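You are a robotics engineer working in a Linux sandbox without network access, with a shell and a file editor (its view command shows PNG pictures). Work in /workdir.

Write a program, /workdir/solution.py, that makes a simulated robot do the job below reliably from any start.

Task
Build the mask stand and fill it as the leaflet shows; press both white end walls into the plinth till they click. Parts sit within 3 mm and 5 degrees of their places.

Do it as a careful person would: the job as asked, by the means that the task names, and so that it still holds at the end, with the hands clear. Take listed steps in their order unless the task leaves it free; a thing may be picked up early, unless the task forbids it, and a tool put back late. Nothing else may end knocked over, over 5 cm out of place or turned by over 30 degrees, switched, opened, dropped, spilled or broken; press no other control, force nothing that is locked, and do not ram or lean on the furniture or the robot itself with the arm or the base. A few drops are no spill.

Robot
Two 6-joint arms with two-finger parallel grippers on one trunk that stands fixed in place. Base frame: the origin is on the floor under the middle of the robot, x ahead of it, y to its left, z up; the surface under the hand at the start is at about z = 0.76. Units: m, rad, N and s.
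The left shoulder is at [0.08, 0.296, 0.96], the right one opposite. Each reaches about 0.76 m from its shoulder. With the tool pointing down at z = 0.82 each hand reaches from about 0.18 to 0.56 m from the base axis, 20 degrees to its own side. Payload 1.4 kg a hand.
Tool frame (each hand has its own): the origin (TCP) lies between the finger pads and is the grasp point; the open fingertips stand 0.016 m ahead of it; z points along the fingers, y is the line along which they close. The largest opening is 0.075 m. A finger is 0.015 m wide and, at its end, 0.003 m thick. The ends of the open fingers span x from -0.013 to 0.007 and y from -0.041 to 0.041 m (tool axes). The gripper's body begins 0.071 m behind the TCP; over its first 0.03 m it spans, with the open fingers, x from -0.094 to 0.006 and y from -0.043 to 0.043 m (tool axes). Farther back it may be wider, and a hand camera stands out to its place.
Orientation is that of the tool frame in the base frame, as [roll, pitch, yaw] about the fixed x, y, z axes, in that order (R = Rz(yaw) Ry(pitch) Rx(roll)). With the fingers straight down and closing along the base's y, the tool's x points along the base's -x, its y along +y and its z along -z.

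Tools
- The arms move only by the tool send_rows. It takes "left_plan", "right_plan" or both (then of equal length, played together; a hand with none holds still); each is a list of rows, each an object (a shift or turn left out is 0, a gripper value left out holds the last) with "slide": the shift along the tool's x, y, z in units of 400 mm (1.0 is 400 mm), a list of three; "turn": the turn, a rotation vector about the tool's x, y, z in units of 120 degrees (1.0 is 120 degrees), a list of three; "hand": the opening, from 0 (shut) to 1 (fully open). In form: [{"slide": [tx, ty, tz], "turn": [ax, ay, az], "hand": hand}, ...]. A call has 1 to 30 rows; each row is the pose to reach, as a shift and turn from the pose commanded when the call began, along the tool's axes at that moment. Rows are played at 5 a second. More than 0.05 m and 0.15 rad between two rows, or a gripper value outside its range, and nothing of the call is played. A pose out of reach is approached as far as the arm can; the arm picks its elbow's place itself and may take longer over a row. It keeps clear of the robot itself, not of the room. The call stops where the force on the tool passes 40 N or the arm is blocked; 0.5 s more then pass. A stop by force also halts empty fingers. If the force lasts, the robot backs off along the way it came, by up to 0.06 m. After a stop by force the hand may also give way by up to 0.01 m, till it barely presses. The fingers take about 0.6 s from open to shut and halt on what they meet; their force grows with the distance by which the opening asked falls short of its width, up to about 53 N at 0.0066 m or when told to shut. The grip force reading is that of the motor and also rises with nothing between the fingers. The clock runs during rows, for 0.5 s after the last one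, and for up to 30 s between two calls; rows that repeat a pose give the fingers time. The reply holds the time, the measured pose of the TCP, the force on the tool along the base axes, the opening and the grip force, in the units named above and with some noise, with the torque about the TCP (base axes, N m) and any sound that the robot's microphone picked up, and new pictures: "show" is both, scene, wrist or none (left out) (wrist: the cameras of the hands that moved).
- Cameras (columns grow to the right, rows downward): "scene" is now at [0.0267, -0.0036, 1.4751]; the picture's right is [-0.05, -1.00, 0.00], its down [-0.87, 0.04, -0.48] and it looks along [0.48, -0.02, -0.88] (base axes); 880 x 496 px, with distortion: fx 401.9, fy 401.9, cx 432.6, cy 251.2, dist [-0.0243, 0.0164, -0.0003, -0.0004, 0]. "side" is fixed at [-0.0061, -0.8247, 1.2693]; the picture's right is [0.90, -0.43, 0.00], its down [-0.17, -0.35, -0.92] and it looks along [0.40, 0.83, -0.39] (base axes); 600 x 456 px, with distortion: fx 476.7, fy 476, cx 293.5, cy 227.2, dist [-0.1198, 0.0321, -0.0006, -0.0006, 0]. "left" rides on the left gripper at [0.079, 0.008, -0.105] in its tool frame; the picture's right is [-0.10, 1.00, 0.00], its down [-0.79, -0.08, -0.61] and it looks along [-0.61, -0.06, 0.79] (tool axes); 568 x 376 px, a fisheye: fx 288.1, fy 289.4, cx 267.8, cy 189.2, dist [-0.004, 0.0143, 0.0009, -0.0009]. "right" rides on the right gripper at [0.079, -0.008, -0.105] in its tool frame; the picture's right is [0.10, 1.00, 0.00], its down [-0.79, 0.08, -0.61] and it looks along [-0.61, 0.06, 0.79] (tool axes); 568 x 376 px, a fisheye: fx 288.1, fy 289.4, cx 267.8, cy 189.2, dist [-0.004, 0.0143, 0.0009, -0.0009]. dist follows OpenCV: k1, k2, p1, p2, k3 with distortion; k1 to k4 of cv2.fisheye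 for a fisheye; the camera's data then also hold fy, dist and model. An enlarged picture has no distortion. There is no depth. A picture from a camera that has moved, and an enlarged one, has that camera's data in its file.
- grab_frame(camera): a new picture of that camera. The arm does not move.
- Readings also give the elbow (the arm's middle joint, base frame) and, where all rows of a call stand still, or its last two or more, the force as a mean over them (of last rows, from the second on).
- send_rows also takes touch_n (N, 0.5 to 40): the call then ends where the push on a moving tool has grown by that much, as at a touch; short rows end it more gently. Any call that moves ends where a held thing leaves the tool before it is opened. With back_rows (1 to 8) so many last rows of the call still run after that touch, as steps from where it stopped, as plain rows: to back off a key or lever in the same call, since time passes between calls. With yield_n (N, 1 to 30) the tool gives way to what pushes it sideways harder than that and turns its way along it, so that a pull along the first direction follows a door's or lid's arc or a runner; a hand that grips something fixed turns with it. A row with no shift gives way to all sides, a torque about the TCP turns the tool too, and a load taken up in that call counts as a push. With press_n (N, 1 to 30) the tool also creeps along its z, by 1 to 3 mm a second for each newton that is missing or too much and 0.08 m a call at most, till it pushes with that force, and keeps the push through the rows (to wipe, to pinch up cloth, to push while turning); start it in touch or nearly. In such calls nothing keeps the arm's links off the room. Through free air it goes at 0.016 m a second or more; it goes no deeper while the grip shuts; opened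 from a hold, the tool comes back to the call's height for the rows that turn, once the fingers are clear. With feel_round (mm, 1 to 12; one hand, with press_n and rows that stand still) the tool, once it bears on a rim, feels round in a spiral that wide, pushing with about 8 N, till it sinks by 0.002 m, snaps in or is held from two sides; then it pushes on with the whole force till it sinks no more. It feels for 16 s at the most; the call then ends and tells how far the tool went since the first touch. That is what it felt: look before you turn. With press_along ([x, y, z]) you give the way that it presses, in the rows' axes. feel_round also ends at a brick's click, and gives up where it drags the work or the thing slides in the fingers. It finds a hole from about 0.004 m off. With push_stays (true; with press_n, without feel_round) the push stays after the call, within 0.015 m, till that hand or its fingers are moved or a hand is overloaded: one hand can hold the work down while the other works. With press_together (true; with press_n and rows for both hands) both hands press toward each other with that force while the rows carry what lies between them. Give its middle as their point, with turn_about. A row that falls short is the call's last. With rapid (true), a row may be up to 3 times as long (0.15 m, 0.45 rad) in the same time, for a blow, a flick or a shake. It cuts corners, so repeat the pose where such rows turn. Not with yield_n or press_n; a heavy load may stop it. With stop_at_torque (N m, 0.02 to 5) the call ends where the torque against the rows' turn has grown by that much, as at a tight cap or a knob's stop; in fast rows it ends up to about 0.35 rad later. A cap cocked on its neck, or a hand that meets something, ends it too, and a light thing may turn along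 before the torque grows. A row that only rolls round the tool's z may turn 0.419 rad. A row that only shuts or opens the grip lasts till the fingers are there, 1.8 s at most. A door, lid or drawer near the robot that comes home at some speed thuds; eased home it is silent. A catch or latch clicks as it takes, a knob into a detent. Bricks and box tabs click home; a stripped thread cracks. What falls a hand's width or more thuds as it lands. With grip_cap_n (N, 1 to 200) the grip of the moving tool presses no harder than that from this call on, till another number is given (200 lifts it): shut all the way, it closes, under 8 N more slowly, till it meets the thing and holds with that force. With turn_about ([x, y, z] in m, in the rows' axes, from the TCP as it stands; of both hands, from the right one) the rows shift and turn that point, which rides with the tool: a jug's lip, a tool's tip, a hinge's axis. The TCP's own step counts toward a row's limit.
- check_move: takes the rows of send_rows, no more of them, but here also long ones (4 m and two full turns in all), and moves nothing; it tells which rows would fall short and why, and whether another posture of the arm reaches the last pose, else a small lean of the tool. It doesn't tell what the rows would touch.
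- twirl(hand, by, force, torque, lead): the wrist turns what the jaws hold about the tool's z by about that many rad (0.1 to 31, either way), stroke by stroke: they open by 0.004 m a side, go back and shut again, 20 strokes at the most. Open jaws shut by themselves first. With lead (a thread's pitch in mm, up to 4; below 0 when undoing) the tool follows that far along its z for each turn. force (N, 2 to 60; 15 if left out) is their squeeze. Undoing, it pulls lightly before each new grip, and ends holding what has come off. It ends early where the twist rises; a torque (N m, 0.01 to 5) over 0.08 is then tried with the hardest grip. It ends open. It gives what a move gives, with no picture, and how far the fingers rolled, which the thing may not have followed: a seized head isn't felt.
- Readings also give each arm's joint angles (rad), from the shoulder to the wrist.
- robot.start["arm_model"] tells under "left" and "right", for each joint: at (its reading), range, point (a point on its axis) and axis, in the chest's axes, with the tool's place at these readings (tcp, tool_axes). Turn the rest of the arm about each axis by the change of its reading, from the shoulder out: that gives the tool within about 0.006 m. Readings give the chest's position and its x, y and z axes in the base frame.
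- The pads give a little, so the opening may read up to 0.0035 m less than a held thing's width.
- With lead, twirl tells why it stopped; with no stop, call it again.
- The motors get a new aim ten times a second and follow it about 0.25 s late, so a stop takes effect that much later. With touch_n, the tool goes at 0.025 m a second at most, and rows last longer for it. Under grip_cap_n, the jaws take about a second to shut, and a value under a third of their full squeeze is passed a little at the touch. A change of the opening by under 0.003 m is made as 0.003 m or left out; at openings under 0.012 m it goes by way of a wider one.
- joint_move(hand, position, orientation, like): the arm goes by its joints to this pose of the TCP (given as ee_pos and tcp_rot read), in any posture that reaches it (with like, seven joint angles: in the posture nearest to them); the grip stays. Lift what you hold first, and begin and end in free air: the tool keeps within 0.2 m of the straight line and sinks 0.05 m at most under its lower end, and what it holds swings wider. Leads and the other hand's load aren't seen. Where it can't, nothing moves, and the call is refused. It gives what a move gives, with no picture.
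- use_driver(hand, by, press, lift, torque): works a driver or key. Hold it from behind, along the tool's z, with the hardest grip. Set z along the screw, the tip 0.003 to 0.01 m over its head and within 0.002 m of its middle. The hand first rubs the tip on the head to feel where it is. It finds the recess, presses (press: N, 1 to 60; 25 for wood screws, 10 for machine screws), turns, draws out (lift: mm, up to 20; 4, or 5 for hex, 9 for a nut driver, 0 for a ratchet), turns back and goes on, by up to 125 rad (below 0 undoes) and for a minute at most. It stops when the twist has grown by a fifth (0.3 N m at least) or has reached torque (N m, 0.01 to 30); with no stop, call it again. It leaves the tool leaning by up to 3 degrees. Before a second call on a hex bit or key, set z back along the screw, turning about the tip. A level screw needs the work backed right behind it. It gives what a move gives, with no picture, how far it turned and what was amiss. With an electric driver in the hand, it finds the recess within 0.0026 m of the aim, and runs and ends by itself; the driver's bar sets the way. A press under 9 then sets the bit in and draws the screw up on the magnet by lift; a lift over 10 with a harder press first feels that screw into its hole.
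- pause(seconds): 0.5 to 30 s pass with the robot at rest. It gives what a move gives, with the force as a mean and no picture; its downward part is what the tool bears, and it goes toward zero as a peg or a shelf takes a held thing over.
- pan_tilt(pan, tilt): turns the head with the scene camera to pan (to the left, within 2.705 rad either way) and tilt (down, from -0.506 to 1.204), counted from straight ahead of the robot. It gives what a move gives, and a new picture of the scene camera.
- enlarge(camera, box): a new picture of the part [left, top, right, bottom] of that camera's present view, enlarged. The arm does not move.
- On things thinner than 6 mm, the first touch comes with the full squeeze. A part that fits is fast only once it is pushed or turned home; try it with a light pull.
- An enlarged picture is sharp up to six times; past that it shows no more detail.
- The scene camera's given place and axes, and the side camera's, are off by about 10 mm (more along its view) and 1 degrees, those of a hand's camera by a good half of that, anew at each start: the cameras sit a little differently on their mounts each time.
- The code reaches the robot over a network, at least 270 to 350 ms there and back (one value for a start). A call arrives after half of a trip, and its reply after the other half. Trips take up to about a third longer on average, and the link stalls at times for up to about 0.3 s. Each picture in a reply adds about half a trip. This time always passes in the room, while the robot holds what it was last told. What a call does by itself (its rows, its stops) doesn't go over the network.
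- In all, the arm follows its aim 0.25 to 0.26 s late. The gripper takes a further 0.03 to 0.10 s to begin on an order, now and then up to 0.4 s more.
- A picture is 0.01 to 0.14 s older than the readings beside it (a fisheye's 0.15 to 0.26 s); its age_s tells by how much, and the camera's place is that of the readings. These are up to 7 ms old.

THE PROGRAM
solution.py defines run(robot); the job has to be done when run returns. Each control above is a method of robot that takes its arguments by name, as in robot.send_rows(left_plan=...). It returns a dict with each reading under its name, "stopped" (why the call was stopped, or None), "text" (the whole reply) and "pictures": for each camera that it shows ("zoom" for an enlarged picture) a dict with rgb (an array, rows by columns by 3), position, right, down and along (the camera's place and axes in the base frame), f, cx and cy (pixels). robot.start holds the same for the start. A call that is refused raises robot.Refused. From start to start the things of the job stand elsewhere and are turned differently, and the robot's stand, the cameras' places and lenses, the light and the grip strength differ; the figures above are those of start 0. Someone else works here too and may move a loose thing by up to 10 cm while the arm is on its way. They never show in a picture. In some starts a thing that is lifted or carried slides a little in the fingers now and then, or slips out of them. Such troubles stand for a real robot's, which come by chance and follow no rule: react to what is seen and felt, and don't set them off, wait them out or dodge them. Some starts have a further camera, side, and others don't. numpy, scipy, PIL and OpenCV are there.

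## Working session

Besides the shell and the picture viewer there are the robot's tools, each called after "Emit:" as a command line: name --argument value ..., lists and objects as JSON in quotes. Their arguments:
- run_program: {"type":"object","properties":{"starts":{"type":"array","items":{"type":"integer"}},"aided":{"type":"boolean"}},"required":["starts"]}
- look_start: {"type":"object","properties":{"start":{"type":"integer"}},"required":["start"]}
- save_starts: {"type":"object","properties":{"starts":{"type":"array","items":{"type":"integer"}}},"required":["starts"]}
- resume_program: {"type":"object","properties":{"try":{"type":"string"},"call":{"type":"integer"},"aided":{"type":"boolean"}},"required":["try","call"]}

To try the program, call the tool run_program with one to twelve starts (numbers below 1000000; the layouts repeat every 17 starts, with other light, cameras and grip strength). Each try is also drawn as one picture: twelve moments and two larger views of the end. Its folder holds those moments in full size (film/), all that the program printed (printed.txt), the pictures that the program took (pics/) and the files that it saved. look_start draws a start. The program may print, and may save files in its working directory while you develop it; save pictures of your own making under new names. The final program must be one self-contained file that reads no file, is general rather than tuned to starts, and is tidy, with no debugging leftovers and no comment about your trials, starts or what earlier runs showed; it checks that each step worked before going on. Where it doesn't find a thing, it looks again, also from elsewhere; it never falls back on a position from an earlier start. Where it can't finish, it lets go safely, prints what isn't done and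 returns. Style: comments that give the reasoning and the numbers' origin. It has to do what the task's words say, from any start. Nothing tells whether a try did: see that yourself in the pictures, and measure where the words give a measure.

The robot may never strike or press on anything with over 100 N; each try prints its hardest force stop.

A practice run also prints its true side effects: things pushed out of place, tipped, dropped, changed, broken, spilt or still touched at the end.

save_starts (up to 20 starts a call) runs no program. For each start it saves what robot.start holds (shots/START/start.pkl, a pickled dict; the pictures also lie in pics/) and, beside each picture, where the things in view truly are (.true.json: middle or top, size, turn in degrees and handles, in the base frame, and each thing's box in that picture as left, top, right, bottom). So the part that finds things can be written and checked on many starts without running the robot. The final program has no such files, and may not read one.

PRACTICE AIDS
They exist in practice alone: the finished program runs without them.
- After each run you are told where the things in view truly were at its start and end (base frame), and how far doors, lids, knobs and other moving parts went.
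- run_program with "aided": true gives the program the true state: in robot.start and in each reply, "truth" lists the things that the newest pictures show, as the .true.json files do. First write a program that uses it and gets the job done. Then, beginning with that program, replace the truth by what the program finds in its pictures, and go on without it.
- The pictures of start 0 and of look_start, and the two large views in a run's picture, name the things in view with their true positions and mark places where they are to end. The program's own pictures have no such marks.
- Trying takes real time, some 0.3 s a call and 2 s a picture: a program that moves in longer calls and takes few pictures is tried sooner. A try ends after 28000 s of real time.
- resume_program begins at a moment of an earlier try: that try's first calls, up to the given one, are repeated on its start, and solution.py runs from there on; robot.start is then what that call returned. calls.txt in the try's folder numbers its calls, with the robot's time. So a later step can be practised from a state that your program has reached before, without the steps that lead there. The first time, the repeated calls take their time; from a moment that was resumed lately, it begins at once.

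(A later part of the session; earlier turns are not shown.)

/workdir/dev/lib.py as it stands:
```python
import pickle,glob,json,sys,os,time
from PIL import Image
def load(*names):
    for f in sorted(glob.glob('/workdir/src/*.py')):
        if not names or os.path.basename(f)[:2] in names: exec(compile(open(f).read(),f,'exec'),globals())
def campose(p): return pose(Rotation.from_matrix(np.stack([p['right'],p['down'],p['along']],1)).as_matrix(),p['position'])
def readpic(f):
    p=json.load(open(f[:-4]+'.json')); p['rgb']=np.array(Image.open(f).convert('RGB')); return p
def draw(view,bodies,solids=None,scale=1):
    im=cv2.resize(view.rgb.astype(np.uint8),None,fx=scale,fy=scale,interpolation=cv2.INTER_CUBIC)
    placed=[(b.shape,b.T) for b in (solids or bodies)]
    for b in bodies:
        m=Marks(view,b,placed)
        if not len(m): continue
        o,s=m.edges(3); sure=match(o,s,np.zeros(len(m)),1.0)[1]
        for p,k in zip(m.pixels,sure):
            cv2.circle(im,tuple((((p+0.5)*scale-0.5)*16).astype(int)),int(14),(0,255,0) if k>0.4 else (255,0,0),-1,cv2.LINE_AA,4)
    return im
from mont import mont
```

```bash
cd /workdir; cat src/80_grips.py src/85_survey.py src/99_run.py
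```

```text
# ------------------------------------------------------------------- grips

REACH_MARGIN = 0.09  # rad; the sag and the tremor need about half of it
# A finger seen from the side, in millimetres along the tool's x and z.
FINGER_SIDE = np.vstack([np.linspace(a, b, 20) for a, b in pairwise(
    [(7, 0, -12), (7, 0, 16), (-4, 0, 16), (-13, 0, 7), (-20, 0, -12)])]) * MM

# Ways to hold a part: the hand's poses in the part's frame and what each of
# them costs, the part's width between the fingers, and the most play that
# these can have on either side.
Grips = namedtuple("Grips", "holds costs width play")


def face_grips(shape, depths, pitch, slants):
    """Grips on a part's two faces from its top edge, so many millimetres deep
    and apart. The hand may slant within the part's plane."""
    holds, costs = [], []
    end = (int(shape.high[1] / MM) - 15) // pitch * pitch
    for y, depth, slant, side in product(range(-end, end + 1, pitch), depths,
                                         slants, (-90, 90)):
        if depth < shape.size[2] / MM - 20:
            holds.append(at(0, y * MM, shape.high[2] - depth * MM)
                         @ spin(X, slant * DEG) @ spin(Z, side * DEG) @ DOWN)
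            costs.append((slant / 45) ** 2 + (y / 60) ** 2 + ((depth - 18) / 25) ** 2)
    holds, costs = np.array(holds), np.array(costs)
    hand = Boxes.riding(holds, np.vstack([HAND_BODY, HAND_CAMERA]))
    clear = hand.clearance(Boxes.riding(at(), shape.bounds), 0.01) > 5 * MM
    return Grips(holds[clear], costs[clear], shape.size[0], 0.012)


def flat_grips(part):
    """Pinches on the edges of a part that lies flat, with the fingertips 1 mm
    above its underside: across its height, or with one finger in a notch."""
    shape, thick = part.shape, part.shape.size[0]
    down = -np.sign(part.T[2, 0]) * X
    # Each pinch: its spots (y, z in mm), its axis, width and play, and the way
    # along z to the floor of its notch, which the finger stops 2 mm short of.
    pinches = [([(y, shape.middle[2] / MM) for y in range(-75, 76, 15)],
                Z, shape.size[2], 0.008, 0)]
    if shape is RAIL:
        pinches.append(([(-111.8, 9), (111.8, 9)], Y, 12.4 * MM, 5 * MM, 1))
    if shape is WALL:
        pinches.append(([(-31.3, 122), (31.3, 122)], Y, 49.4 * MM, 4 * MM, -1))
    for spots, axis, width, play, inward in pinches:
        holds, costs = [], []
        for (y, z), side, slant in product(spots, (-1, 1), range(-60, 61, 10)):
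            R = np.c_[np.cross(side * axis, down), side * axis, down] @ turn(Y * slant * DEG)
            finger = FINGER_SIDE @ R.T
            depths = finger @ down
            touching = finger[depths > depths.max() - thick]
            aside = (inward * (touching[:, 2] * inward).max() * Z if inward
                     else touching[:, 1].mean() * Y)
            holds.append(pose(R, np.array([0, y, z]) * MM - aside
                              + down * (thick / 2 - MM - depths.max())))
            # A thin part swings in the fingers unless it is held near its middle.
            costs.append((slant / 45) ** 2 + abs(y) * MM / (5 * thick))
        if width < Arm.WIDEST:
            yield Grips(np.array(holds), np.array(costs), width,
                        min(play, (Arm.WIDEST - width) / 2))


def awkwardness(arm, hands, opening, obstacles, least_gap=1.5 * MM, margin=REACH_MARGIN):
    """A cost for each pose of the hand, which grows as it nears the arm's
    limits or an obstacle, and is infinite where it comes too near."""
    spare = arm.spare(hands)
    cost = np.full(len(hands), np.inf)
    can = np.flatnonzero(spare > margin)
    for some in np.array_split(can, len(can) // 200 + 1):
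        if len(some):
            room = arm.boxes(hands[some], opening).clearance(obstacles, 0.02) / MM
            tight = np.where(room > 1, 4 / np.maximum(room, 1), 5 - room)
            cost[some] = np.where(room * MM > least_gap, 0.07 / spare[some] + tight, np.inf)
    return cost


def roomiest_opening(hand, width, obstacles, play=0.012):
    """The opening at which the fingers keep farthest both from the part
    between them and from all round it. (Under 12 mm they open wider first.)"""
    plays = np.minimum(np.array([4, 6, 8, 10, 12]) * MM, play)
    openings = np.clip(width + 2 * plays, 0.014, Arm.WIDEST)
    rooms = [Boxes.riding(hand, finger_boxes(opening)).clearance(obstacles)[0]
             for opening in openings]
    return openings[np.argmax(np.minimum(plays, rooms))]


def way_out(arm, hand, opening, obstacles, far):
    """A pose from which the fingers can come in straight, and to which they
    can leave: back along the tool, straight up, or something in between."""
    ends = [shifted(hand, far * unit(up * Z - (1 - up) * hand[:3, 2]))
            for up in (0, 0.35, 0.7, 1)]
    costs = [awkwardness(arm, np.array(line(hand, end, 0.01, 1)), opening,
                         obstacles, -1, 0.01).sum() for end in ends]
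    return ends[np.argmin(costs)]


def leaning(holds, degrees):
    """The same grips with the hand leaning across the part's plane."""
    closings = spin(Y, degrees * DEG) @ holds
    closings[..., :3, 3] = holds[..., :3, 3]
    return closings


class Plan:
    """What it costs either hand to take a part, to pass it on and to place
    it. Where one hand takes it well and the other places it well, or where
    it has to be taken by its edges, it goes from hand to hand."""

    HANDOVER = 2.0  # about what a grip at a slant of 60 degrees costs

    def __init__(self, bench, part):
        self.bench, self.part = bench, part
        self.obstacles = {arm: bench.obstacles(arm, [part], parked=True) for arm in bench.arms}
        # Where the hand doesn't fit between the walls, a panel may be let go a
        # little early: it is deep in its grooves by then, and slides home.
        self.places = list(product([part.place] + [part.place @ HALF_TURN] * part.either_way,
                                   (0, 0.015, 0.03) if part in bench.panels else (0,)))
        self.fine = face_grips(part.shape, (-1, 4, 12, 22, 35), 15, range(-70, 71, 10))
        self.coarse = face_grips(part.shape, (12, 22), 35, range(-60, 61, 20))

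    def summed(self, arm, stops, **limits):
        """Half the awkwardness of each grip over some stops of the hand."""
        costs = np.zeros(len(stops[0][0]))
        for hands, opening in stops:
            can = np.isfinite(costs)
            if can.any():
                costs[can] += awkwardness(arm, hands[can], opening,
                                          self.obstacles[arm], **limits) / 2
        return costs

    def placing(self, arm, holds, **limits):
        """The cost of each grip for each way that the part may be placed."""
        part = self.part
        return np.array([drop / 0.025 + self.summed(arm, [
            (at(z=z) @ self.bench.plinth.T @ place @ holds, part.shape.size[0] + 0.006)
            for z in (drop, part.entry / 2, part.entry + 0.02)], **limits)
            for place, drop in self.places])

    def taking(self, arm, grips, lean=0, lift=0.0):
        hands = at(z=lift) @ self.part.T @ leaning(grips.holds, lean)
        # Inside the stand the fingers have little room to open.
        play = min(grips.play, 0.004 if self.bench.on_plinth(self.part) else 0.008)
        return (lean / 15) ** 2 + self.summed(arm, [(hands, grips.width + 2 * play),
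                                                    (at(z=0.025) @ hands, grips.width)])

    @cached_property
    def finishing(self):
        return {arm: self.fine.costs + self.placing(arm, self.fine.holds).min(0)
                for arm in self.bench.arms}

    def passing(self, hold, width, options):
        """The cost of going on by each of the other hand's options (grips and
        their costs), next to a hand that holds the part so."""
        holds, costs = options
        there = Boxes.riding(hold, hand_boxes(width + 0.016))
        room = np.minimum(*(Boxes.riding(holds @ at(z=-back), hand_boxes(
            self.fine.width + 0.024)).clearance(there) for back in (0, 0.05)))
        return self.HANDOVER + costs + np.where(room > 0.015, 0.01 / room.clip(0.015), np.inf)

    @cached_property
    def options(self):
        """For each arm, grips in which it may be handed the part, and the cost
        from there on: first those to hand it back from, then those to place it."""
        last, options = {}, {}
        for arm, costs in self.finishing.items():
            best = np.argsort(costs)[:120]
            last[arm] = self.fine.holds[best], costs[best]
        for arm, (holds, costs) in last.items():
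            back = [self.passing(hold, self.coarse.width, last[self.bench.other(arm)]).min()
                    for hold in self.coarse.holds]
            options[arm] = np.vstack([self.coarse.holds, holds]), np.r_[back, costs]
        return options

    def first_grip(self):
        """The arm that is to take the part, the set of grips, the one to use
        and the lean of the hand as it closes. A bundle is free to rock, and
        swings into line with a leaning hand that has it deep enough."""
        part, bench, found = self.part, self.bench, []
        stands, rocks = part.T[2, 2] > 0.7, part in bench.bundles

        def offer(costs, arm, grips, lean):
            found.append((costs.min(), arm, grips, grips.holds[costs.argmin()], lean))

        shallow = self.fine.holds[:, 2, 3] > part.shape.high[2] - 0.01
        for arm, lean in product(bench.arms if stands else [], (0, -12, 12)[:3 if rocks else 1]):
            costs = self.finishing[arm] + self.taking(arm, self.fine, lean)
            offer(np.where(shallow * lean, np.inf, costs), arm, self.fine, lean)
        if not stands or min(cost for cost, *_ in found) > self.HANDOVER + 1:
            sets = [self.coarse] if stands else flat_grips(part)
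            leans = (0, -12, 12, -24, 24, -36, 36)[:7 if rocks else 1]
            for grips, arm, lean in product(sets, bench.arms, leans):
                # The floor has to be touched, so clearance is judged a bit above.
                costs = self.taking(arm, grips, lean, 0 if stands else 0.006)
                costs += grips.costs * (0.1 if stands else 0.5)
                for k in np.flatnonzero(np.isfinite(costs)):
                    costs[k] += self.passing(grips.holds[k], grips.width,
                                             self.options[bench.other(arm)]).min()
                offer(costs, arm, grips, lean)
        cost, *choice = min(found, key=lambda offered: offered[0], default=[np.inf])
        print("plan", part.name, "%.1f" % cost)
        if cost == np.inf:
            raise Trouble(f"no hand can take the {part.name} to its place")
        return choice

    def meeting(self, giver):
        """The other hand's grip, and a pose of the part in the free space over
        the board at which both arms have reach to spare and keep apart."""
        bench, part, taker = self.bench, self.part, self.bench.other(giver)
        holds = self.options[taker][0]
        costs = self.passing(giver.grip, giver.width, self.options[taker])
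        poses = np.tile(np.eye(4), (30000, 1, 1))
        poses[:, :3, :3] = Rotation.random(len(poses), random_state=bench.rng).as_matrix()
        poses[:, :3, 3] = bench.rng.uniform((0.3, -0.15, 0.98), (0.5, 0.15, 1.1), (len(poses), 3))
        poses = poses @ at(*-part.shape.middle)
        for k in np.argsort(costs)[:min(12, np.isfinite(costs).sum())]:
            hands = [(arm, poses @ grip @ at(z=-back)) for back in (0, 0.065)
                     for arm, grip in ((giver, giver.grip), (taker, holds[k]))]
            spare = np.min([arm.spare(T) for arm, T in hands], 0)
            # Hands that point down keep the board in their cameras' view.
            ease = np.where(spare > 0.2, 0.3 / spare.clip(0.2), np.inf) + sum(
                T[:, 2, 2] for _, T in hands[:2])
            for n in np.argsort(ease)[:min(400, np.isfinite(ease).sum())]:
                boxes = [arm.boxes(T[n], 0.05) for arm, T in hands]
                boxes.append(Boxes.riding(poses[n], part.shape.bounds))
                if (Boxes.join(boxes).clearance(self.obstacles[giver])[0] > 0.03
                        and boxes[0].clearance(Boxes.join(boxes[1:4:2]))[0] > 0.012):
                    return holds[k], poses[n]
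        raise Trouble(f"the hands can't pass the {part.name} on")


# ---------------------------------------------------------------- surveying

def identify(bench, thing, view):
    """Search one view for a thing. Its pose is set, or left None."""
    thing.T = None
    board, is_part = bench.board, thing in bench.parts
    rolls = [0, 90 * DEG] if is_part else [LEAFLET_LEAN * (thing is bench.leaflet)]
    near = ((bench.plinth, 0.06) if thing is board
            else None if board.T is None else (board, 0.2 if is_part else 0.3))
    search = Search(view, thing, bench.things, board)
    bodies = [view.camera, bench.plinth, thing]
    before = best = [body.T for body in bodies]
    highest = 0
    for guess in search.candidates(rolls, near, bench.rng):
        set_poses(bodies, before[:2] + [guess])
        if thing is board:
            fit = bench.aim_head(view, 1)
        else:
            riders = [t for t in bench.things if thing in (t, t.carrier)]
            fit = Fit([view], riders, bench.things, [thing], [bench.prior(thing)])
        (count, share), (odds, hue) = fit.support(), search.judge(thing.T)
        print("cand", thing.name, count, "%.2f %.0f %.2f" % (share, odds, hue), thing.T[:3, 3] / MM)
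        # Real finds reach at least a third more than these limits.
        if (count > 45 and share > (0.6 if is_part else 0.45) and hue > 0.3
                and odds > 28 and odds * share * hue > highest):
            highest, best = odds * share * hue, [body.T for body in bodies]
    set_poses(bodies, best)
    return highest > 0


def look_at(bench, arm, target):
    """Hold the open hand well above all parts, its camera on a point."""
    bearing = heading(target - arm.chain.shoulder)
    hands = np.array([at(*target) @ spin(Z, bearing + yaw * DEG) @ spin(Y, -tilt * DEG)
                      @ DOWN @ at(0.045, 0, -0.23)
                      for yaw in (0, -25, 25) for tilt in (20, 30, 10, 40, 0)])
    bench.park(bench.other(arm))
    costs = awkwardness(arm, hands, arm.WIDEST, bench.obstacles(arm), 15 * MM)
    if costs.min() == np.inf:
        raise Trouble(f"the {arm.side} hand can't look there")
    bench.travel(arm, hands[np.argmin(costs + 0.02 * np.arange(len(hands)))], arm.WIDEST)


def find_board(bench):
    """Find the plinth, the board under it and the leaflet behind them; turn
    the head if they are not in view."""
    for aim in (None, (0, 1.0), (0.4, 0.9), (-0.4, 0.9), (0, 0.7)):
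        if aim:
            reply = bench.robot.call("pan_tilt", pan=aim[0], tilt=aim[1])
            bench.lens = reply["pictures"]["scene"]
            bench.head.T = camera_pose(bench.lens)
        view = bench.head_view()
        if identify(bench, bench.plinth, view) and identify(bench, bench.board, view):
            identify(bench, bench.leaflet, view)
            return
    raise Trouble("the plinth and its board are not to be seen")


def get_ready(bench):
    """Find everything, and learn how cameras and arms sit in the room."""
    for arm in bench.arms:
        bench.park(arm)
    find_board(bench)
    view = bench.board_view()
    bench.aim_head(view, 0.3)
    for part in bench.panels + bench.walls + bench.bundles + [bench.rail]:
        identify(bench, part, view)
    bench.aim_head(view, 0.2)
    for arm, side in zip(bench.arms, (1, -1)):
        for y in (0.06, 0.14, 0):
            look_at(bench, arm, apply(bench.plinth.T, [0, side * y, 0]))
            if bench.calibrate_mount(arm, bench.hand_view(arm)):
                break
        bench.look(arm, [bench.plinth])


def drop_stale(bench, view):
    """Follow the loose things that have shifted, and forget those that are
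    gone. What is mostly hidden tells nothing."""
    for thing in [bench.plinth] + bench.parts:
        if thing.T is None or thing.carrier or bench.holder(thing):
            continue
        seen = [t for t in bench.things if thing in (t, t.carrier)]
        for prior in (Prior(thing, thing.T, 0.01, 0.01), bench.prior(thing, 2)):
            count, share = Fit([view], seen, bench.things, [thing], [prior]).support()
            if share > 0.6 or count < 30:
                break
        else:
            print("stale", thing.name, count, share)
            thing.T = None


def survey(bench):
    """Bring all poses up to date. What the scene camera can't find is looked
    for with the hands' cameras, along both sides of the board."""
    for arm in bench.arms:
        bench.park(arm)
    view = bench.board_view()
    drop_stale(bench, view)

    def search(view):
        for thing in [bench.plinth] + bench.parts:
            if thing.local is None:
                identify(bench, thing, view)
        return all(thing.local is not None for thing in [bench.plinth] + bench.parts)

    if search(view):
        return
    for x, y in ((0, -0.3), (0.17, -0.1), (0.17, 0.1), (0.05, 0.28), (-0.1, 0.05), (-0.15, -0.2)):
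        arm = bench.left if y > 0 else bench.right
        if arm.load:
            continue
        with suppress(Trouble):
            look_at(bench, arm, apply(bench.board.T, [x, y, 0]))
            bench.look(arm)
            if search(bench.hand_view(arm, bench.WIDE_BOX)):
                return


# ------------------------------------------------------------------ the job

ATTEMPTS = 6  # for each part


def recover(bench):
    """After a mishap: note what has left a hand, and free the fingers."""
    for arm in bench.arms:
        arm.note(bench.robot.call("pause", seconds=1.0))
        if arm.adrift:
            arm.regain()
        if arm.load and not arm.holds():
            arm.load.T, arm.load = None, None
        if not arm.load:
            arm.set_opening(min(arm.opening + 0.012, arm.WIDEST))
        elif bench.plinth.T is not None:
            with suppress(Trouble):
                lift_clear(bench, arm)


def build(bench):
    get_ready(bench)
    for step in (bench.walls, bench.panels, bench.bundles, [bench.rail]):
        failures = Counter()
        while todo := [part for part in step if not part.carrier]:
            # Within a step the order is free: a difficult part waits its turn.
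            part = min(todo, key=lambda part: (not bench.holder(part), failures[part]))
            try:
                survey(bench)
                if part.T is None or bench.plinth.T is None:
                    raise Trouble(f"the {part.name} or the plinth is not to be seen")
                install(bench, part, failures[part])
            except Trouble as trouble:
                print("trouble", trouble)
                failures[part] += 1
                recover(bench)
                if failures[part] == ATTEMPTS:
                    raise
        click_walls(bench)


def run(robot):
    bench = Bench(robot)
    try:
        build(bench)
    except (Trouble, robot.Refused) as trouble:
        print(f"Not finished: {trouble}.")
    for arm in bench.arms:
        with suppress(Trouble, robot.Refused):
            if arm.load:
                bench.travel(arm, at(z=0.025) @ arm.load.origin @ arm.grip)
                set_down(bench, arm)
        with suppress(Trouble, robot.Refused):
            bench.park(arm)
    for part in bench.parts:
        if not part.carrier:
            print(f"Not done: the {part.name} is not in its place.")
    if bench.robot.heard["snap"] - bench.robot.heard["pop"] < 2:
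        print("Not done: not both walls were heard to click and stay so.")
```

```bash
cd /workdir/dev; cat t24.py; time python3 t24.py 027_start62/cp_091.pkl 'blue panel' 2>&1 | tail -8; cat ev.sh; cat t21.py; cat layouts.py
```

```text
from t12 import *
b=restore('/workdir/runs/'+sys.argv[1],None); p=[p for p in b.parts if p.name==sys.argv[2]][0]
for a in b.arms: a.leftover*=0
pl=Plan(b,p); print(b.plinth.T[:3,3],p.T[:3,3])
for a in b.arms:
    f=pl.finishing[a]; t=pl.taking(a,pl.fine); print(a.side,'finishing',np.isfinite(f).sum(),'taking',np.isfinite(t).sum(),'both',np.isfinite(f+t).sum(),'coarse taking',np.isfinite(pl.taking(a,pl.coarse)).sum())
    print('  ',' | '.join(desc(pl.fine.holds[k],p)+' x%+.1f %.1f'%(pl.fine.holds[k][1,0],f[k]) for k in np.argsort(f)[:8]))
    H=b.plinth.T@p.place@pl.fine.holds
    sp=np.min([a.spare(at(z=z)@H) for z in (0,p.entry/2,p.entry+.02)],0)
    room=np.min([a.boxes(at(z=z)@H,.01).clearance(pl.obstacles[a]) for z in (0,p.entry/2)],0)
    ok=np.flatnonzero(sp>.09); ok=ok[np.argsort(-room[ok])][:5]
    print('   reach ok',(sp>.09).sum(),[desc(pl.fine.holds[k],p)+' x%+.1f room %.1f sp %.2f'%(pl.fine.holds[k][1,0],room[k]/MM,sp[k]) for k in ok])
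    ok=np.flatnonzero(room>.0015); ok=ok[np.argsort(-sp[ok])][:5]
    print('   room ok',[desc(pl.fine.holds[k],p)+' x%+.1f room %.1f sp %.2f'%(pl.fine.holds[k][1,0],room[k]/MM,sp[k]) for k in ok])
left finishing 9 taking 485 both 3 coarse taking 45
   y15 d12 sl-60 x+0.5 3.9 | y0 d22 sl-60 x+0.5 4.0 | y0 d12 sl-70 x+0.3 4.4 | y30 d4 sl-60 x+0.5 4.4 | y30 d-1 sl-60 x+0.5 4.6 | y0 d4 sl-70 x+0.3 4.7 | y0 d-1 sl-70 x+0.3 4.9 | y15 d-1 sl-70 x+0.3 5.0
   reach ok 70 ['y0 d-1 sl-70 x+0.3 room 0.8 sp 0.46', 'y0 d4 sl-70 x+0.3 room -3.9 sp 0.49', 'y15 d12 sl-60 x+0.5 room -6.7 sp 0.14', 'y15 d22 sl-60 x+0.5 room -8.9 sp 0.22', 'y0 d22 sl-60 x+0.5 room -8.9 sp 0.12']
   room ok ['y-75 d-1 sl-30 x-0.9 room 1.9 sp -0.21', 'y-75 d-1 sl-20 x-0.9 room 3.9 sp -0.21', 'y-75 d-1 sl-10 x-1.0 room 6.3 sp -0.21', 'y-75 d4 sl-30 x-0.9 room 1.9 sp -0.21', 'y-75 d4 sl-10 x-1.0 room 6.3 sp -0.21']
right finishing 41 taking 0 both 0 coarse taking 0
   y-15 d22 sl40 x-0.8 1.9 | y45 d4 sl30 x+0.9 2.5 | y-15 d4 sl50 x-0.6 2.5 | y0 d4 sl50 x-0.6 2.6 | y0 d12 sl50 x-0.6 2.6 | y0 d-1 sl50 x-0.6 2.6 | y-15 d12 sl50 x-0.6 2.6 | y-30 d22 sl40 x-0.8 2.6
   reach ok 224 ['y60 d4 sl30 x+0.9 room 16.9 sp 0.10', 'y60 d-1 sl30 x+0.9 room 16.9 sp 0.10', 'y45 d4 sl30 x+0.9 room 8.6 sp 0.13', 'y45 d-1 sl30 x+0.9 room 8.6 sp 0.13', 'y-15 d-1 sl50 x-0.6 room 8.4 sp 0.16']
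   room ok ['y0 d-1 sl60 x-0.5 room 2.6 sp 0.40', 'y-15 d22 sl50 x-0.6 room 1.7 sp 0.29', 'y-15 d12 sl50 x-0.6 room 1.7 sp 0.24', 'y0 d4 sl50 x-0.6 room 3.4 sp 0.22', 'y-15 d4 sl50 x-0.6 room 4.5 sp 0.20']
#!/bin/bash
# events of a run, on one line
for r in "$@"; do echo "--- $r"; grep -v "^[0-9]\|\] look\|^cand\|checkpoint\|^touch" /workdir/runs/$r/log.txt | python3 -c "
import sys,re
o=[]
for l in sys.stdin:
    l=' '.join(l.split())
    v=[float(x) for x in re.findall(r'-?\d[\d.]*',l)]
    if l.startswith(('dip','in ')): l='%s%.0f'%(l[0],min(v[2],v[5]) if l[0]=='d' else max(v[2],v[5]))
    if l.startswith('stage'): l='s%.0f/%.0f'%((v[4]+v[7])/2,v[1])
    if l=='drop 0': continue
    if l.startswith('seat'): l='S(%.2f: %.1f %.1f %.1f|%.1f)'%(*v[1:5],max(map(abs,v[5:])))
    l=l.replace('heard: ','').replace('; the commanded pose is now the measured one','').replace('== t=','\n ').replace(\"'\",'')
    if 'trouble' in l and 'was stopped' in l: continue
    o.append(l)
print(' '.join(o))" | cut -c1-${W:-400}; done
from t12 import *
for i in range(17):
    b=mk(i)
    for p in b.parts:
        if p.T[2,2]<.9:
            m=apply(p.T,p.shape.middle); l=apply(inverse(b.board.T),m)/MM; up=p.T[:3,2]
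            print(i,p.name,m[:2],'z%.0f'%((m[2]-.76)/MM),'board',l[:2].round(),'up: head%.0f elev%.0f'%(heading(up)/DEG,np.arcsin(up[2])/DEG))
from lib import *
def truth_pose(t,shape):
    # part frame: x thickness, y length
    yaw=t['yaw']*DEG+(0 if 'wall' in t['name'] else 90*DEG)
    R=spin(Z,yaw)
    if t['tilt']>5:
        if R[0,0]<0: R=spin(Z,yaw+np.pi)
        R=R@spin(Y,t['tilt']*DEG)
    return at(*t['centre'])@R@at(*-shape.middle)
def layout(i):
    seen={}
    for f in glob.glob(f'/workdir/shots/{i}/pics/*.true.json'):
        for t in json.load(open(f))['things']: seen[(t['name'],tuple(t['centre']))]=t
    return things(seen.values())
def things(ts):
    out={}; walls=[]
    for t in ts:
        n=t['name']
        if n=='grey parts board': out['board']=at(t['centre'][0],t['centre'][1],0.7705)
        elif n=='mask stand plinth': out['plinth']=truth_pose(t,PLINTH)
        elif n=='header rail': out['rail']=truth_pose(t,RAIL)
        elif n.endswith('panel'): out[n]=truth_pose(t,PANELS[n.split()[0]])
        elif n.endswith('bundle'): out[n.split()[0]+' bundle']=truth_pose(t,BUNDLES[n.split()[0]])
        elif 'wall' in n: walls.append(truth_pose(t,WALL))
    for k,w in enumerate(sorted(walls,key=lambda T:-T[1,3])): out[f'wall {k+1}']=w
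    return out
SH={'board':BOARD,'plinth':PLINTH,'rail':RAIL,'wall 1':WALL,'wall 2':WALL,**{c+' panel':s for c,s in PANELS.items()},**{c+' bundle':s for c,s in BUNDLES.items()}}
real	0m1.546s
user	0m1.408s
sys	0m0.216s
```

```bash
cd /workdir; cat src/35_parts.py src/65_route.py; sed -n 1,75p src/50_clearance.py
```

```text
def bundle_shape(long, high):
    """A bundle has a 32 mm paper band round its middle, and a white hem
    along the top 7.5 % of its faces."""
    prints = []
    for side in (-1, 1):
        prints.append([(-13, 16 * side, high), (13, 16 * side, high), Z])
        for x in (-16, 16):
            prints += [[(x, 16 * side, 4), (x, 16 * side, high - 4), X * x / 16],
                       [(x, 18 * side, 0.925 * high), (x, (long / 2 - 4) * side, 0.925 * high),
                        X * x / 16]]
    return Shape([block(32, long, 0, high)], radius=2, prints=prints)


# The parts, measured by fitting these models to close-ups. Each stands on its
# origin, with its thickness along x and its length along y.
SLOT_Y, SLOT_FLOOR, PLINTH_TOP = 98, 8, 22
GROOVE_X = 47
PLINTH = Shape([block(128, 232, 0, PLINTH_TOP)],
               [block(113, 15, SLOT_FLOOR, PLINTH_TOP, y=y)
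                for y in (-SLOT_Y, SLOT_Y)])
WALL = Shape([block(14, 112, 0, 130)],
             [block(4, 5.2, 14, 130, x, y)
              for x in (-5, 5) for y in (-GROOVE_X, 0, GROOVE_X)]
             + [block(14, 13.2, 120, 130)])
RAIL = Shape([block(12, 236, 0, 44)],
             [block(12, 15.2, 0, 11, y=y) for y in (-SLOT_Y, SLOT_Y)])
PANELS = {colour: Shape([block(4, 189, 0, high)])
          for colour, high in (("blue", 70), ("orange", 58), ("green", 46))}
BUNDLES = {"blue": bundle_shape(175, 92), "yellow": bundle_shape(150, 85)}
# The parts board has its origin in the middle of its top. Its wooden blocks
# are the panels' rack and the holders for the walls and the rail.
BOARD_THICK = 10.5
BOARD = Shape([block(310, 680, -BOARD_THICK, 0)])
BLOCKS = Shape(
    [(x0, x1, y - 8, y + 8, 0, 16) for y in (175, 300)
     for x0, x1 in ((-134, -117.5), (-112.5, -62.5), (-57.5, -7.5), (-2.5, 14))]
    + [(-75, -45, y0, y1, 0, 16) for y0, y1 in ((-182.5, -166.5), (-267.5, -197.5))]
    + [block(14, 16, 0, 16, x, y) for x in (88.5, 115.5) for y in (-160, -260)],
    radius=1)
TABLE_Z, TABLE_EDGE = 0.76, 0.15
BOARD_Z = TABLE_Z + BOARD_THICK * MM
# The outline of the fully open fingers, as the hand's own camera shows it.
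FINGERS = Wire([[(x, side * (37.5 + y), z) for x, y, z in points]
                for side in (-1, 1) for points in (
                    ((7, 1.8, 15.2), (7, 6.4, -11.3), (6, 19, -41)),
                    ((6.1, -0.7, 16.2), (-3.8, -0.9, 15.8), (-13, -0.6, 6.8)))])
# The leaflet leans back by 27 degrees on an easel; its origin is at its foot.
LEAFLET = Shape([(0, 3, -210, 210, 0, 297)])
LEAFLET_LEAN = 27 * DEG


# ------------------------------------------------------------------ routes

SWING = np.array([0.5, 0.5, 0.4, 0.25, 0.2, 0.12])  # tool's metres per rad


class Route:
    """A way for an arm from where it is to a pose of its hand: the shortest
    one through random postures that keeps clear, checked lazily."""

    # Fast moves stray by up to 10 mm and slow ones by half of that.
    MARGINS = (25 * MM, 14 * MM)

    def __init__(self, arm, goal, obstacles, opening):
        self.arm, self.goal = arm, goal
        self.obstacles, self.opening = obstacles, opening
        self.ends = np.vstack([arm.q, arm.joints([goal])])
        if arm.chain.spare(self.ends)[1] < -0.01:
            raise Trouble(f"the {arm.side} arm can't reach that far")
        self.end_room = self.room(self.ends)
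        self.rng = np.random.default_rng(0)
        for self.margin in self.MARGINS:
            self.corners = self.search()
            if self.corners is not None:
                return
        raise Trouble(f"the {arm.side} arm finds no clear way")

    def room(self, q):
        arm = self.arm
        hands = arm.calibration.hands(q)
        boxes = [arm.boxes(hands, self.opening)]
        if arm.load:
            boxes.append(Boxes.riding(hands @ inverse(arm.grip),
                                      arm.load.shape.bounds))
        return Boxes.join(boxes).clearance(self.obstacles)

    def clear(self, q):
        """The ends may be close to things; from there on the gap has to grow."""
        away = np.linalg.norm((q[:, None] - self.ends) * SWING, axis=2)
        needed = (self.end_room - 0.25 * abs(self.end_room) - MM + 0.1 * away).min(1)
        return self.room(q) >= np.minimum(needed, self.margin)

    @staticmethod
    def between(a, b):
        count = int(np.linalg.norm((b - a) * SWING) / 0.01) + 2
        return np.linspace(a, b, count)

    def exits(self):
        """Postures on straight lines from both ends, to get out of narrows."""
        hands = []
        for T in (self.arm.hand, self.goal):
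            across = unit(T[:3, 1] * [1, 1, 0])
            ways = [Z] + [unit(rotated(across, Z, np.array(k * 90 * DEG)) + rise * Z)
                          for k in range(4) for rise in (0, 1)]
            hands += [shifted(T, far * way) for way in ways for far in (0.035, 0.07, 0.11)]
        return self.arm.joints(hands)

    def postures(self, spread, count=200):
        """Poses above the straight way, and postures scattered round them."""
        arm, start, (first, last) = self.arm, self.arm.hand, self.ends
        shares = np.clip(self.rng.uniform(-0.5, 1.5, count), 0, 1)
        lifts = self.rng.uniform(0, 0.2, count)
        step = gap(start, self.goal)
        q = arm.joints([shifted(nudged(start, share * step), lift * Z)
                        for share, lift in zip(shares, lifts)])
        lost = arm.chain.spare(q) < -0.5
        q[lost] = first + np.outer(shares[lost], last - first)
        q += self.rng.normal(0, spread, q.shape) / np.maximum(SWING, 0.4)
        return np.clip(q, *(arm.chain.limits + [0.06, -0.06]).T)

    def passable(self, a, b):
        return self.clear(self.between(a, b)).all()

    def search(self):
        if self.passable(*self.ends):
            return self.ends
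        nodes, checked = self.ends, {}
        for spread in (0, 0.01, 0.04, 0.1, 0.2):
            more = self.postures(spread) if spread else self.exits()
            more = more[self.arm.chain.spare(more) > 0.05]
            nodes = np.vstack([nodes, more[self.clear(more)][:70]])
            lengths = np.linalg.norm((nodes[:, None] - nodes) * SWING, axis=2)
            near = lengths.argsort(1).argsort(1) <= 12
            lengths *= near | near.T
            for _ in range(300):
                for leg, good in checked.items():
                    lengths[leg] *= good
                before = shortest_path(lengths, indices=0, return_predecessors=True)[1]
                way = [1]
                while way[0] > 0:
                    way.insert(0, before[way[0]])
                if way[0] < 0:
                    break
                legs = list(zip(way, way[1:]))
                for a, b in legs:
                    if (a, b) not in checked:
                        checked[a, b] = checked[b, a] = self.passable(nodes[a], nodes[b])
                if all(checked[leg] for leg in legs):
                    return self.shortened(nodes[way])
        return None

    def shortened(self, corners):
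        if len(corners) <= 2:
            return corners
        k = next((k for k in range(len(corners) - 1, 1, -1)
                  if self.passable(corners[0], corners[k])), 1)
        return np.vstack([corners[:1], self.shortened(corners[k:])])

    def rows(self, pace):
        """Joint angles row by row: slow at the corners and where it is tight."""
        rows = []
        for a, b in zip(self.corners, self.corners[1:]):
            q = self.between(a, b)
            gone = np.linalg.norm((q - a) * SWING, axis=1)
            ramp = np.sqrt(0.02 * (np.minimum(gone, gone[-1] - gone) + 0.003))
            tight = np.maximum(1.5 * (self.room(q) - 7 * MM), 0.007)
            speed = np.minimum(np.minimum(ramp, tight), pace)
            time = np.r_[0, np.cumsum(np.diff(gone) / np.minimum(speed[1:], speed[:-1]))]
            ticks = np.linspace(0, time[-1], int(time[-1]) + 2)[1:]
            rows.append(a + np.outer(np.interp(ticks, time, np.linspace(0, 1, len(q))), b - a))
        return np.vstack(rows)


# -------------------------------------------------------------- clearance

def corners_of(boxes):
    return np.array(boxes, float).reshape(-1, 3, 2).transpose(0, 2, 1) * MM


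# The hand in its tool frame (mm), taken from pictures of it: the carriage and
# the motor, and the camera with its strut.
HAND_BODY = corners_of([(-94, 6, -45, 45, -92, -71), (-76, -12, -32, 32, -195, -92)])
HAND_CAMERA = corners_of([(-12, 75, -11, 11, -129, -116), (68, 104, -22, 22, -132, -97)])


def finger_boxes(opening):
    """The two wedge-shaped fingers, in steps."""
    half = opening / 2 / MM
    steps = ((8, 16, -9, 3.5), (0, 8, -14, 5), (-12, 0, -20, 7), (-26, -12, -28, 13),
             (-41, -26, -42, 20), (-56, -41, -65, 25), (-71, -56, -90, 28))
    return corners_of([(x0, 7, *sorted((s * half, s * (half + thick))), z0, z1)
                       for s in (-1, 1) for z0, z1, x0, thick in steps])


def hand_boxes(opening):
    return np.vstack([finger_boxes(opening), HAND_BODY, HAND_CAMERA])


class Boxes:
    """Oriented boxes: for each of several moments, the same set of them."""

    def __init__(self, middles, axes, halves):
        self.middles, self.axes = middles, axes
        self.halves = np.broadcast_to(halves, middles.shape)

    @classmethod
    def riding(cls, poses, corners):
        """Boxes (low and high corner) that ride with each of the poses."""
        T = np.asarray(poses).reshape(-1, 4, 4)
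        corners = np.asarray(corners).reshape(-1, 2, 3)
        middles = corners.mean(1) @ T[:, :3, :3].transpose(0, 2, 1)
        axes = np.repeat(T[:, None, :3, :3], len(corners), 1)
        return cls(middles + T[:, None, :3, 3], axes,
                   (corners[:, 1] - corners[:, 0]) / 2)

    @classmethod
    def join(cls, sets):
        return cls(*(np.concatenate([getattr(s, name) for s in sets], 1)
                     for name in ("middles", "axes", "halves")))

    def clearance(self, fixed, enough=0.04):
        """For each moment, the least gap to a fixed set of boxes, by the
        separating-axis test. Gaps over `enough` aren't told apart."""
        least = np.full(len(self.middles), enough)
        between = fixed.middles[0] - self.middles[:, :, None]
        local = np.einsum("nabi,bij->nabj", between, fixed.axes[0])
        rough = (np.linalg.norm(np.maximum(abs(local) - fixed.halves[0], 0), axis=3)
                 - np.linalg.norm(self.halves, axis=2)[..., None])
        n, a, b = np.nonzero(rough < enough)
        A = self.axes[n, a].transpose(0, 2, 1)
        B = fixed.axes[0, b].transpose(0, 2, 1)
        crossed = np.cross(A[:, :, None], B[:, None]).reshape(-1, 9, 3)
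        ways = unit(np.concatenate([A, B, crossed], 1))
        gaps = abs(ways @ between[n, a, b, :, None])
        for axes, halves in ((A, self.halves[n, a]), (B, fixed.halves[0, b])):
            gaps -= abs(ways @ axes.transpose(0, 2, 1)) @ halves[..., None]
        gaps[np.linalg.norm(ways, axis=2) < 0.5] = -1
        np.minimum.at(least, n, gaps.max((1, 2), initial=-1))
        return least

    def crossed(self, points, eye):
        """As crossed_boxes, for the boxes of the first moment."""
        local = np.einsum("bpi,bij->bpj", np.vstack([eye, points])
                          - self.middles[0, :, None], self.axes[0])
        ends = np.stack([-self.halves[0], self.halves[0]], 1)
        return crossed_boxes(ends, local[:, 1:], local[:, :1])
```

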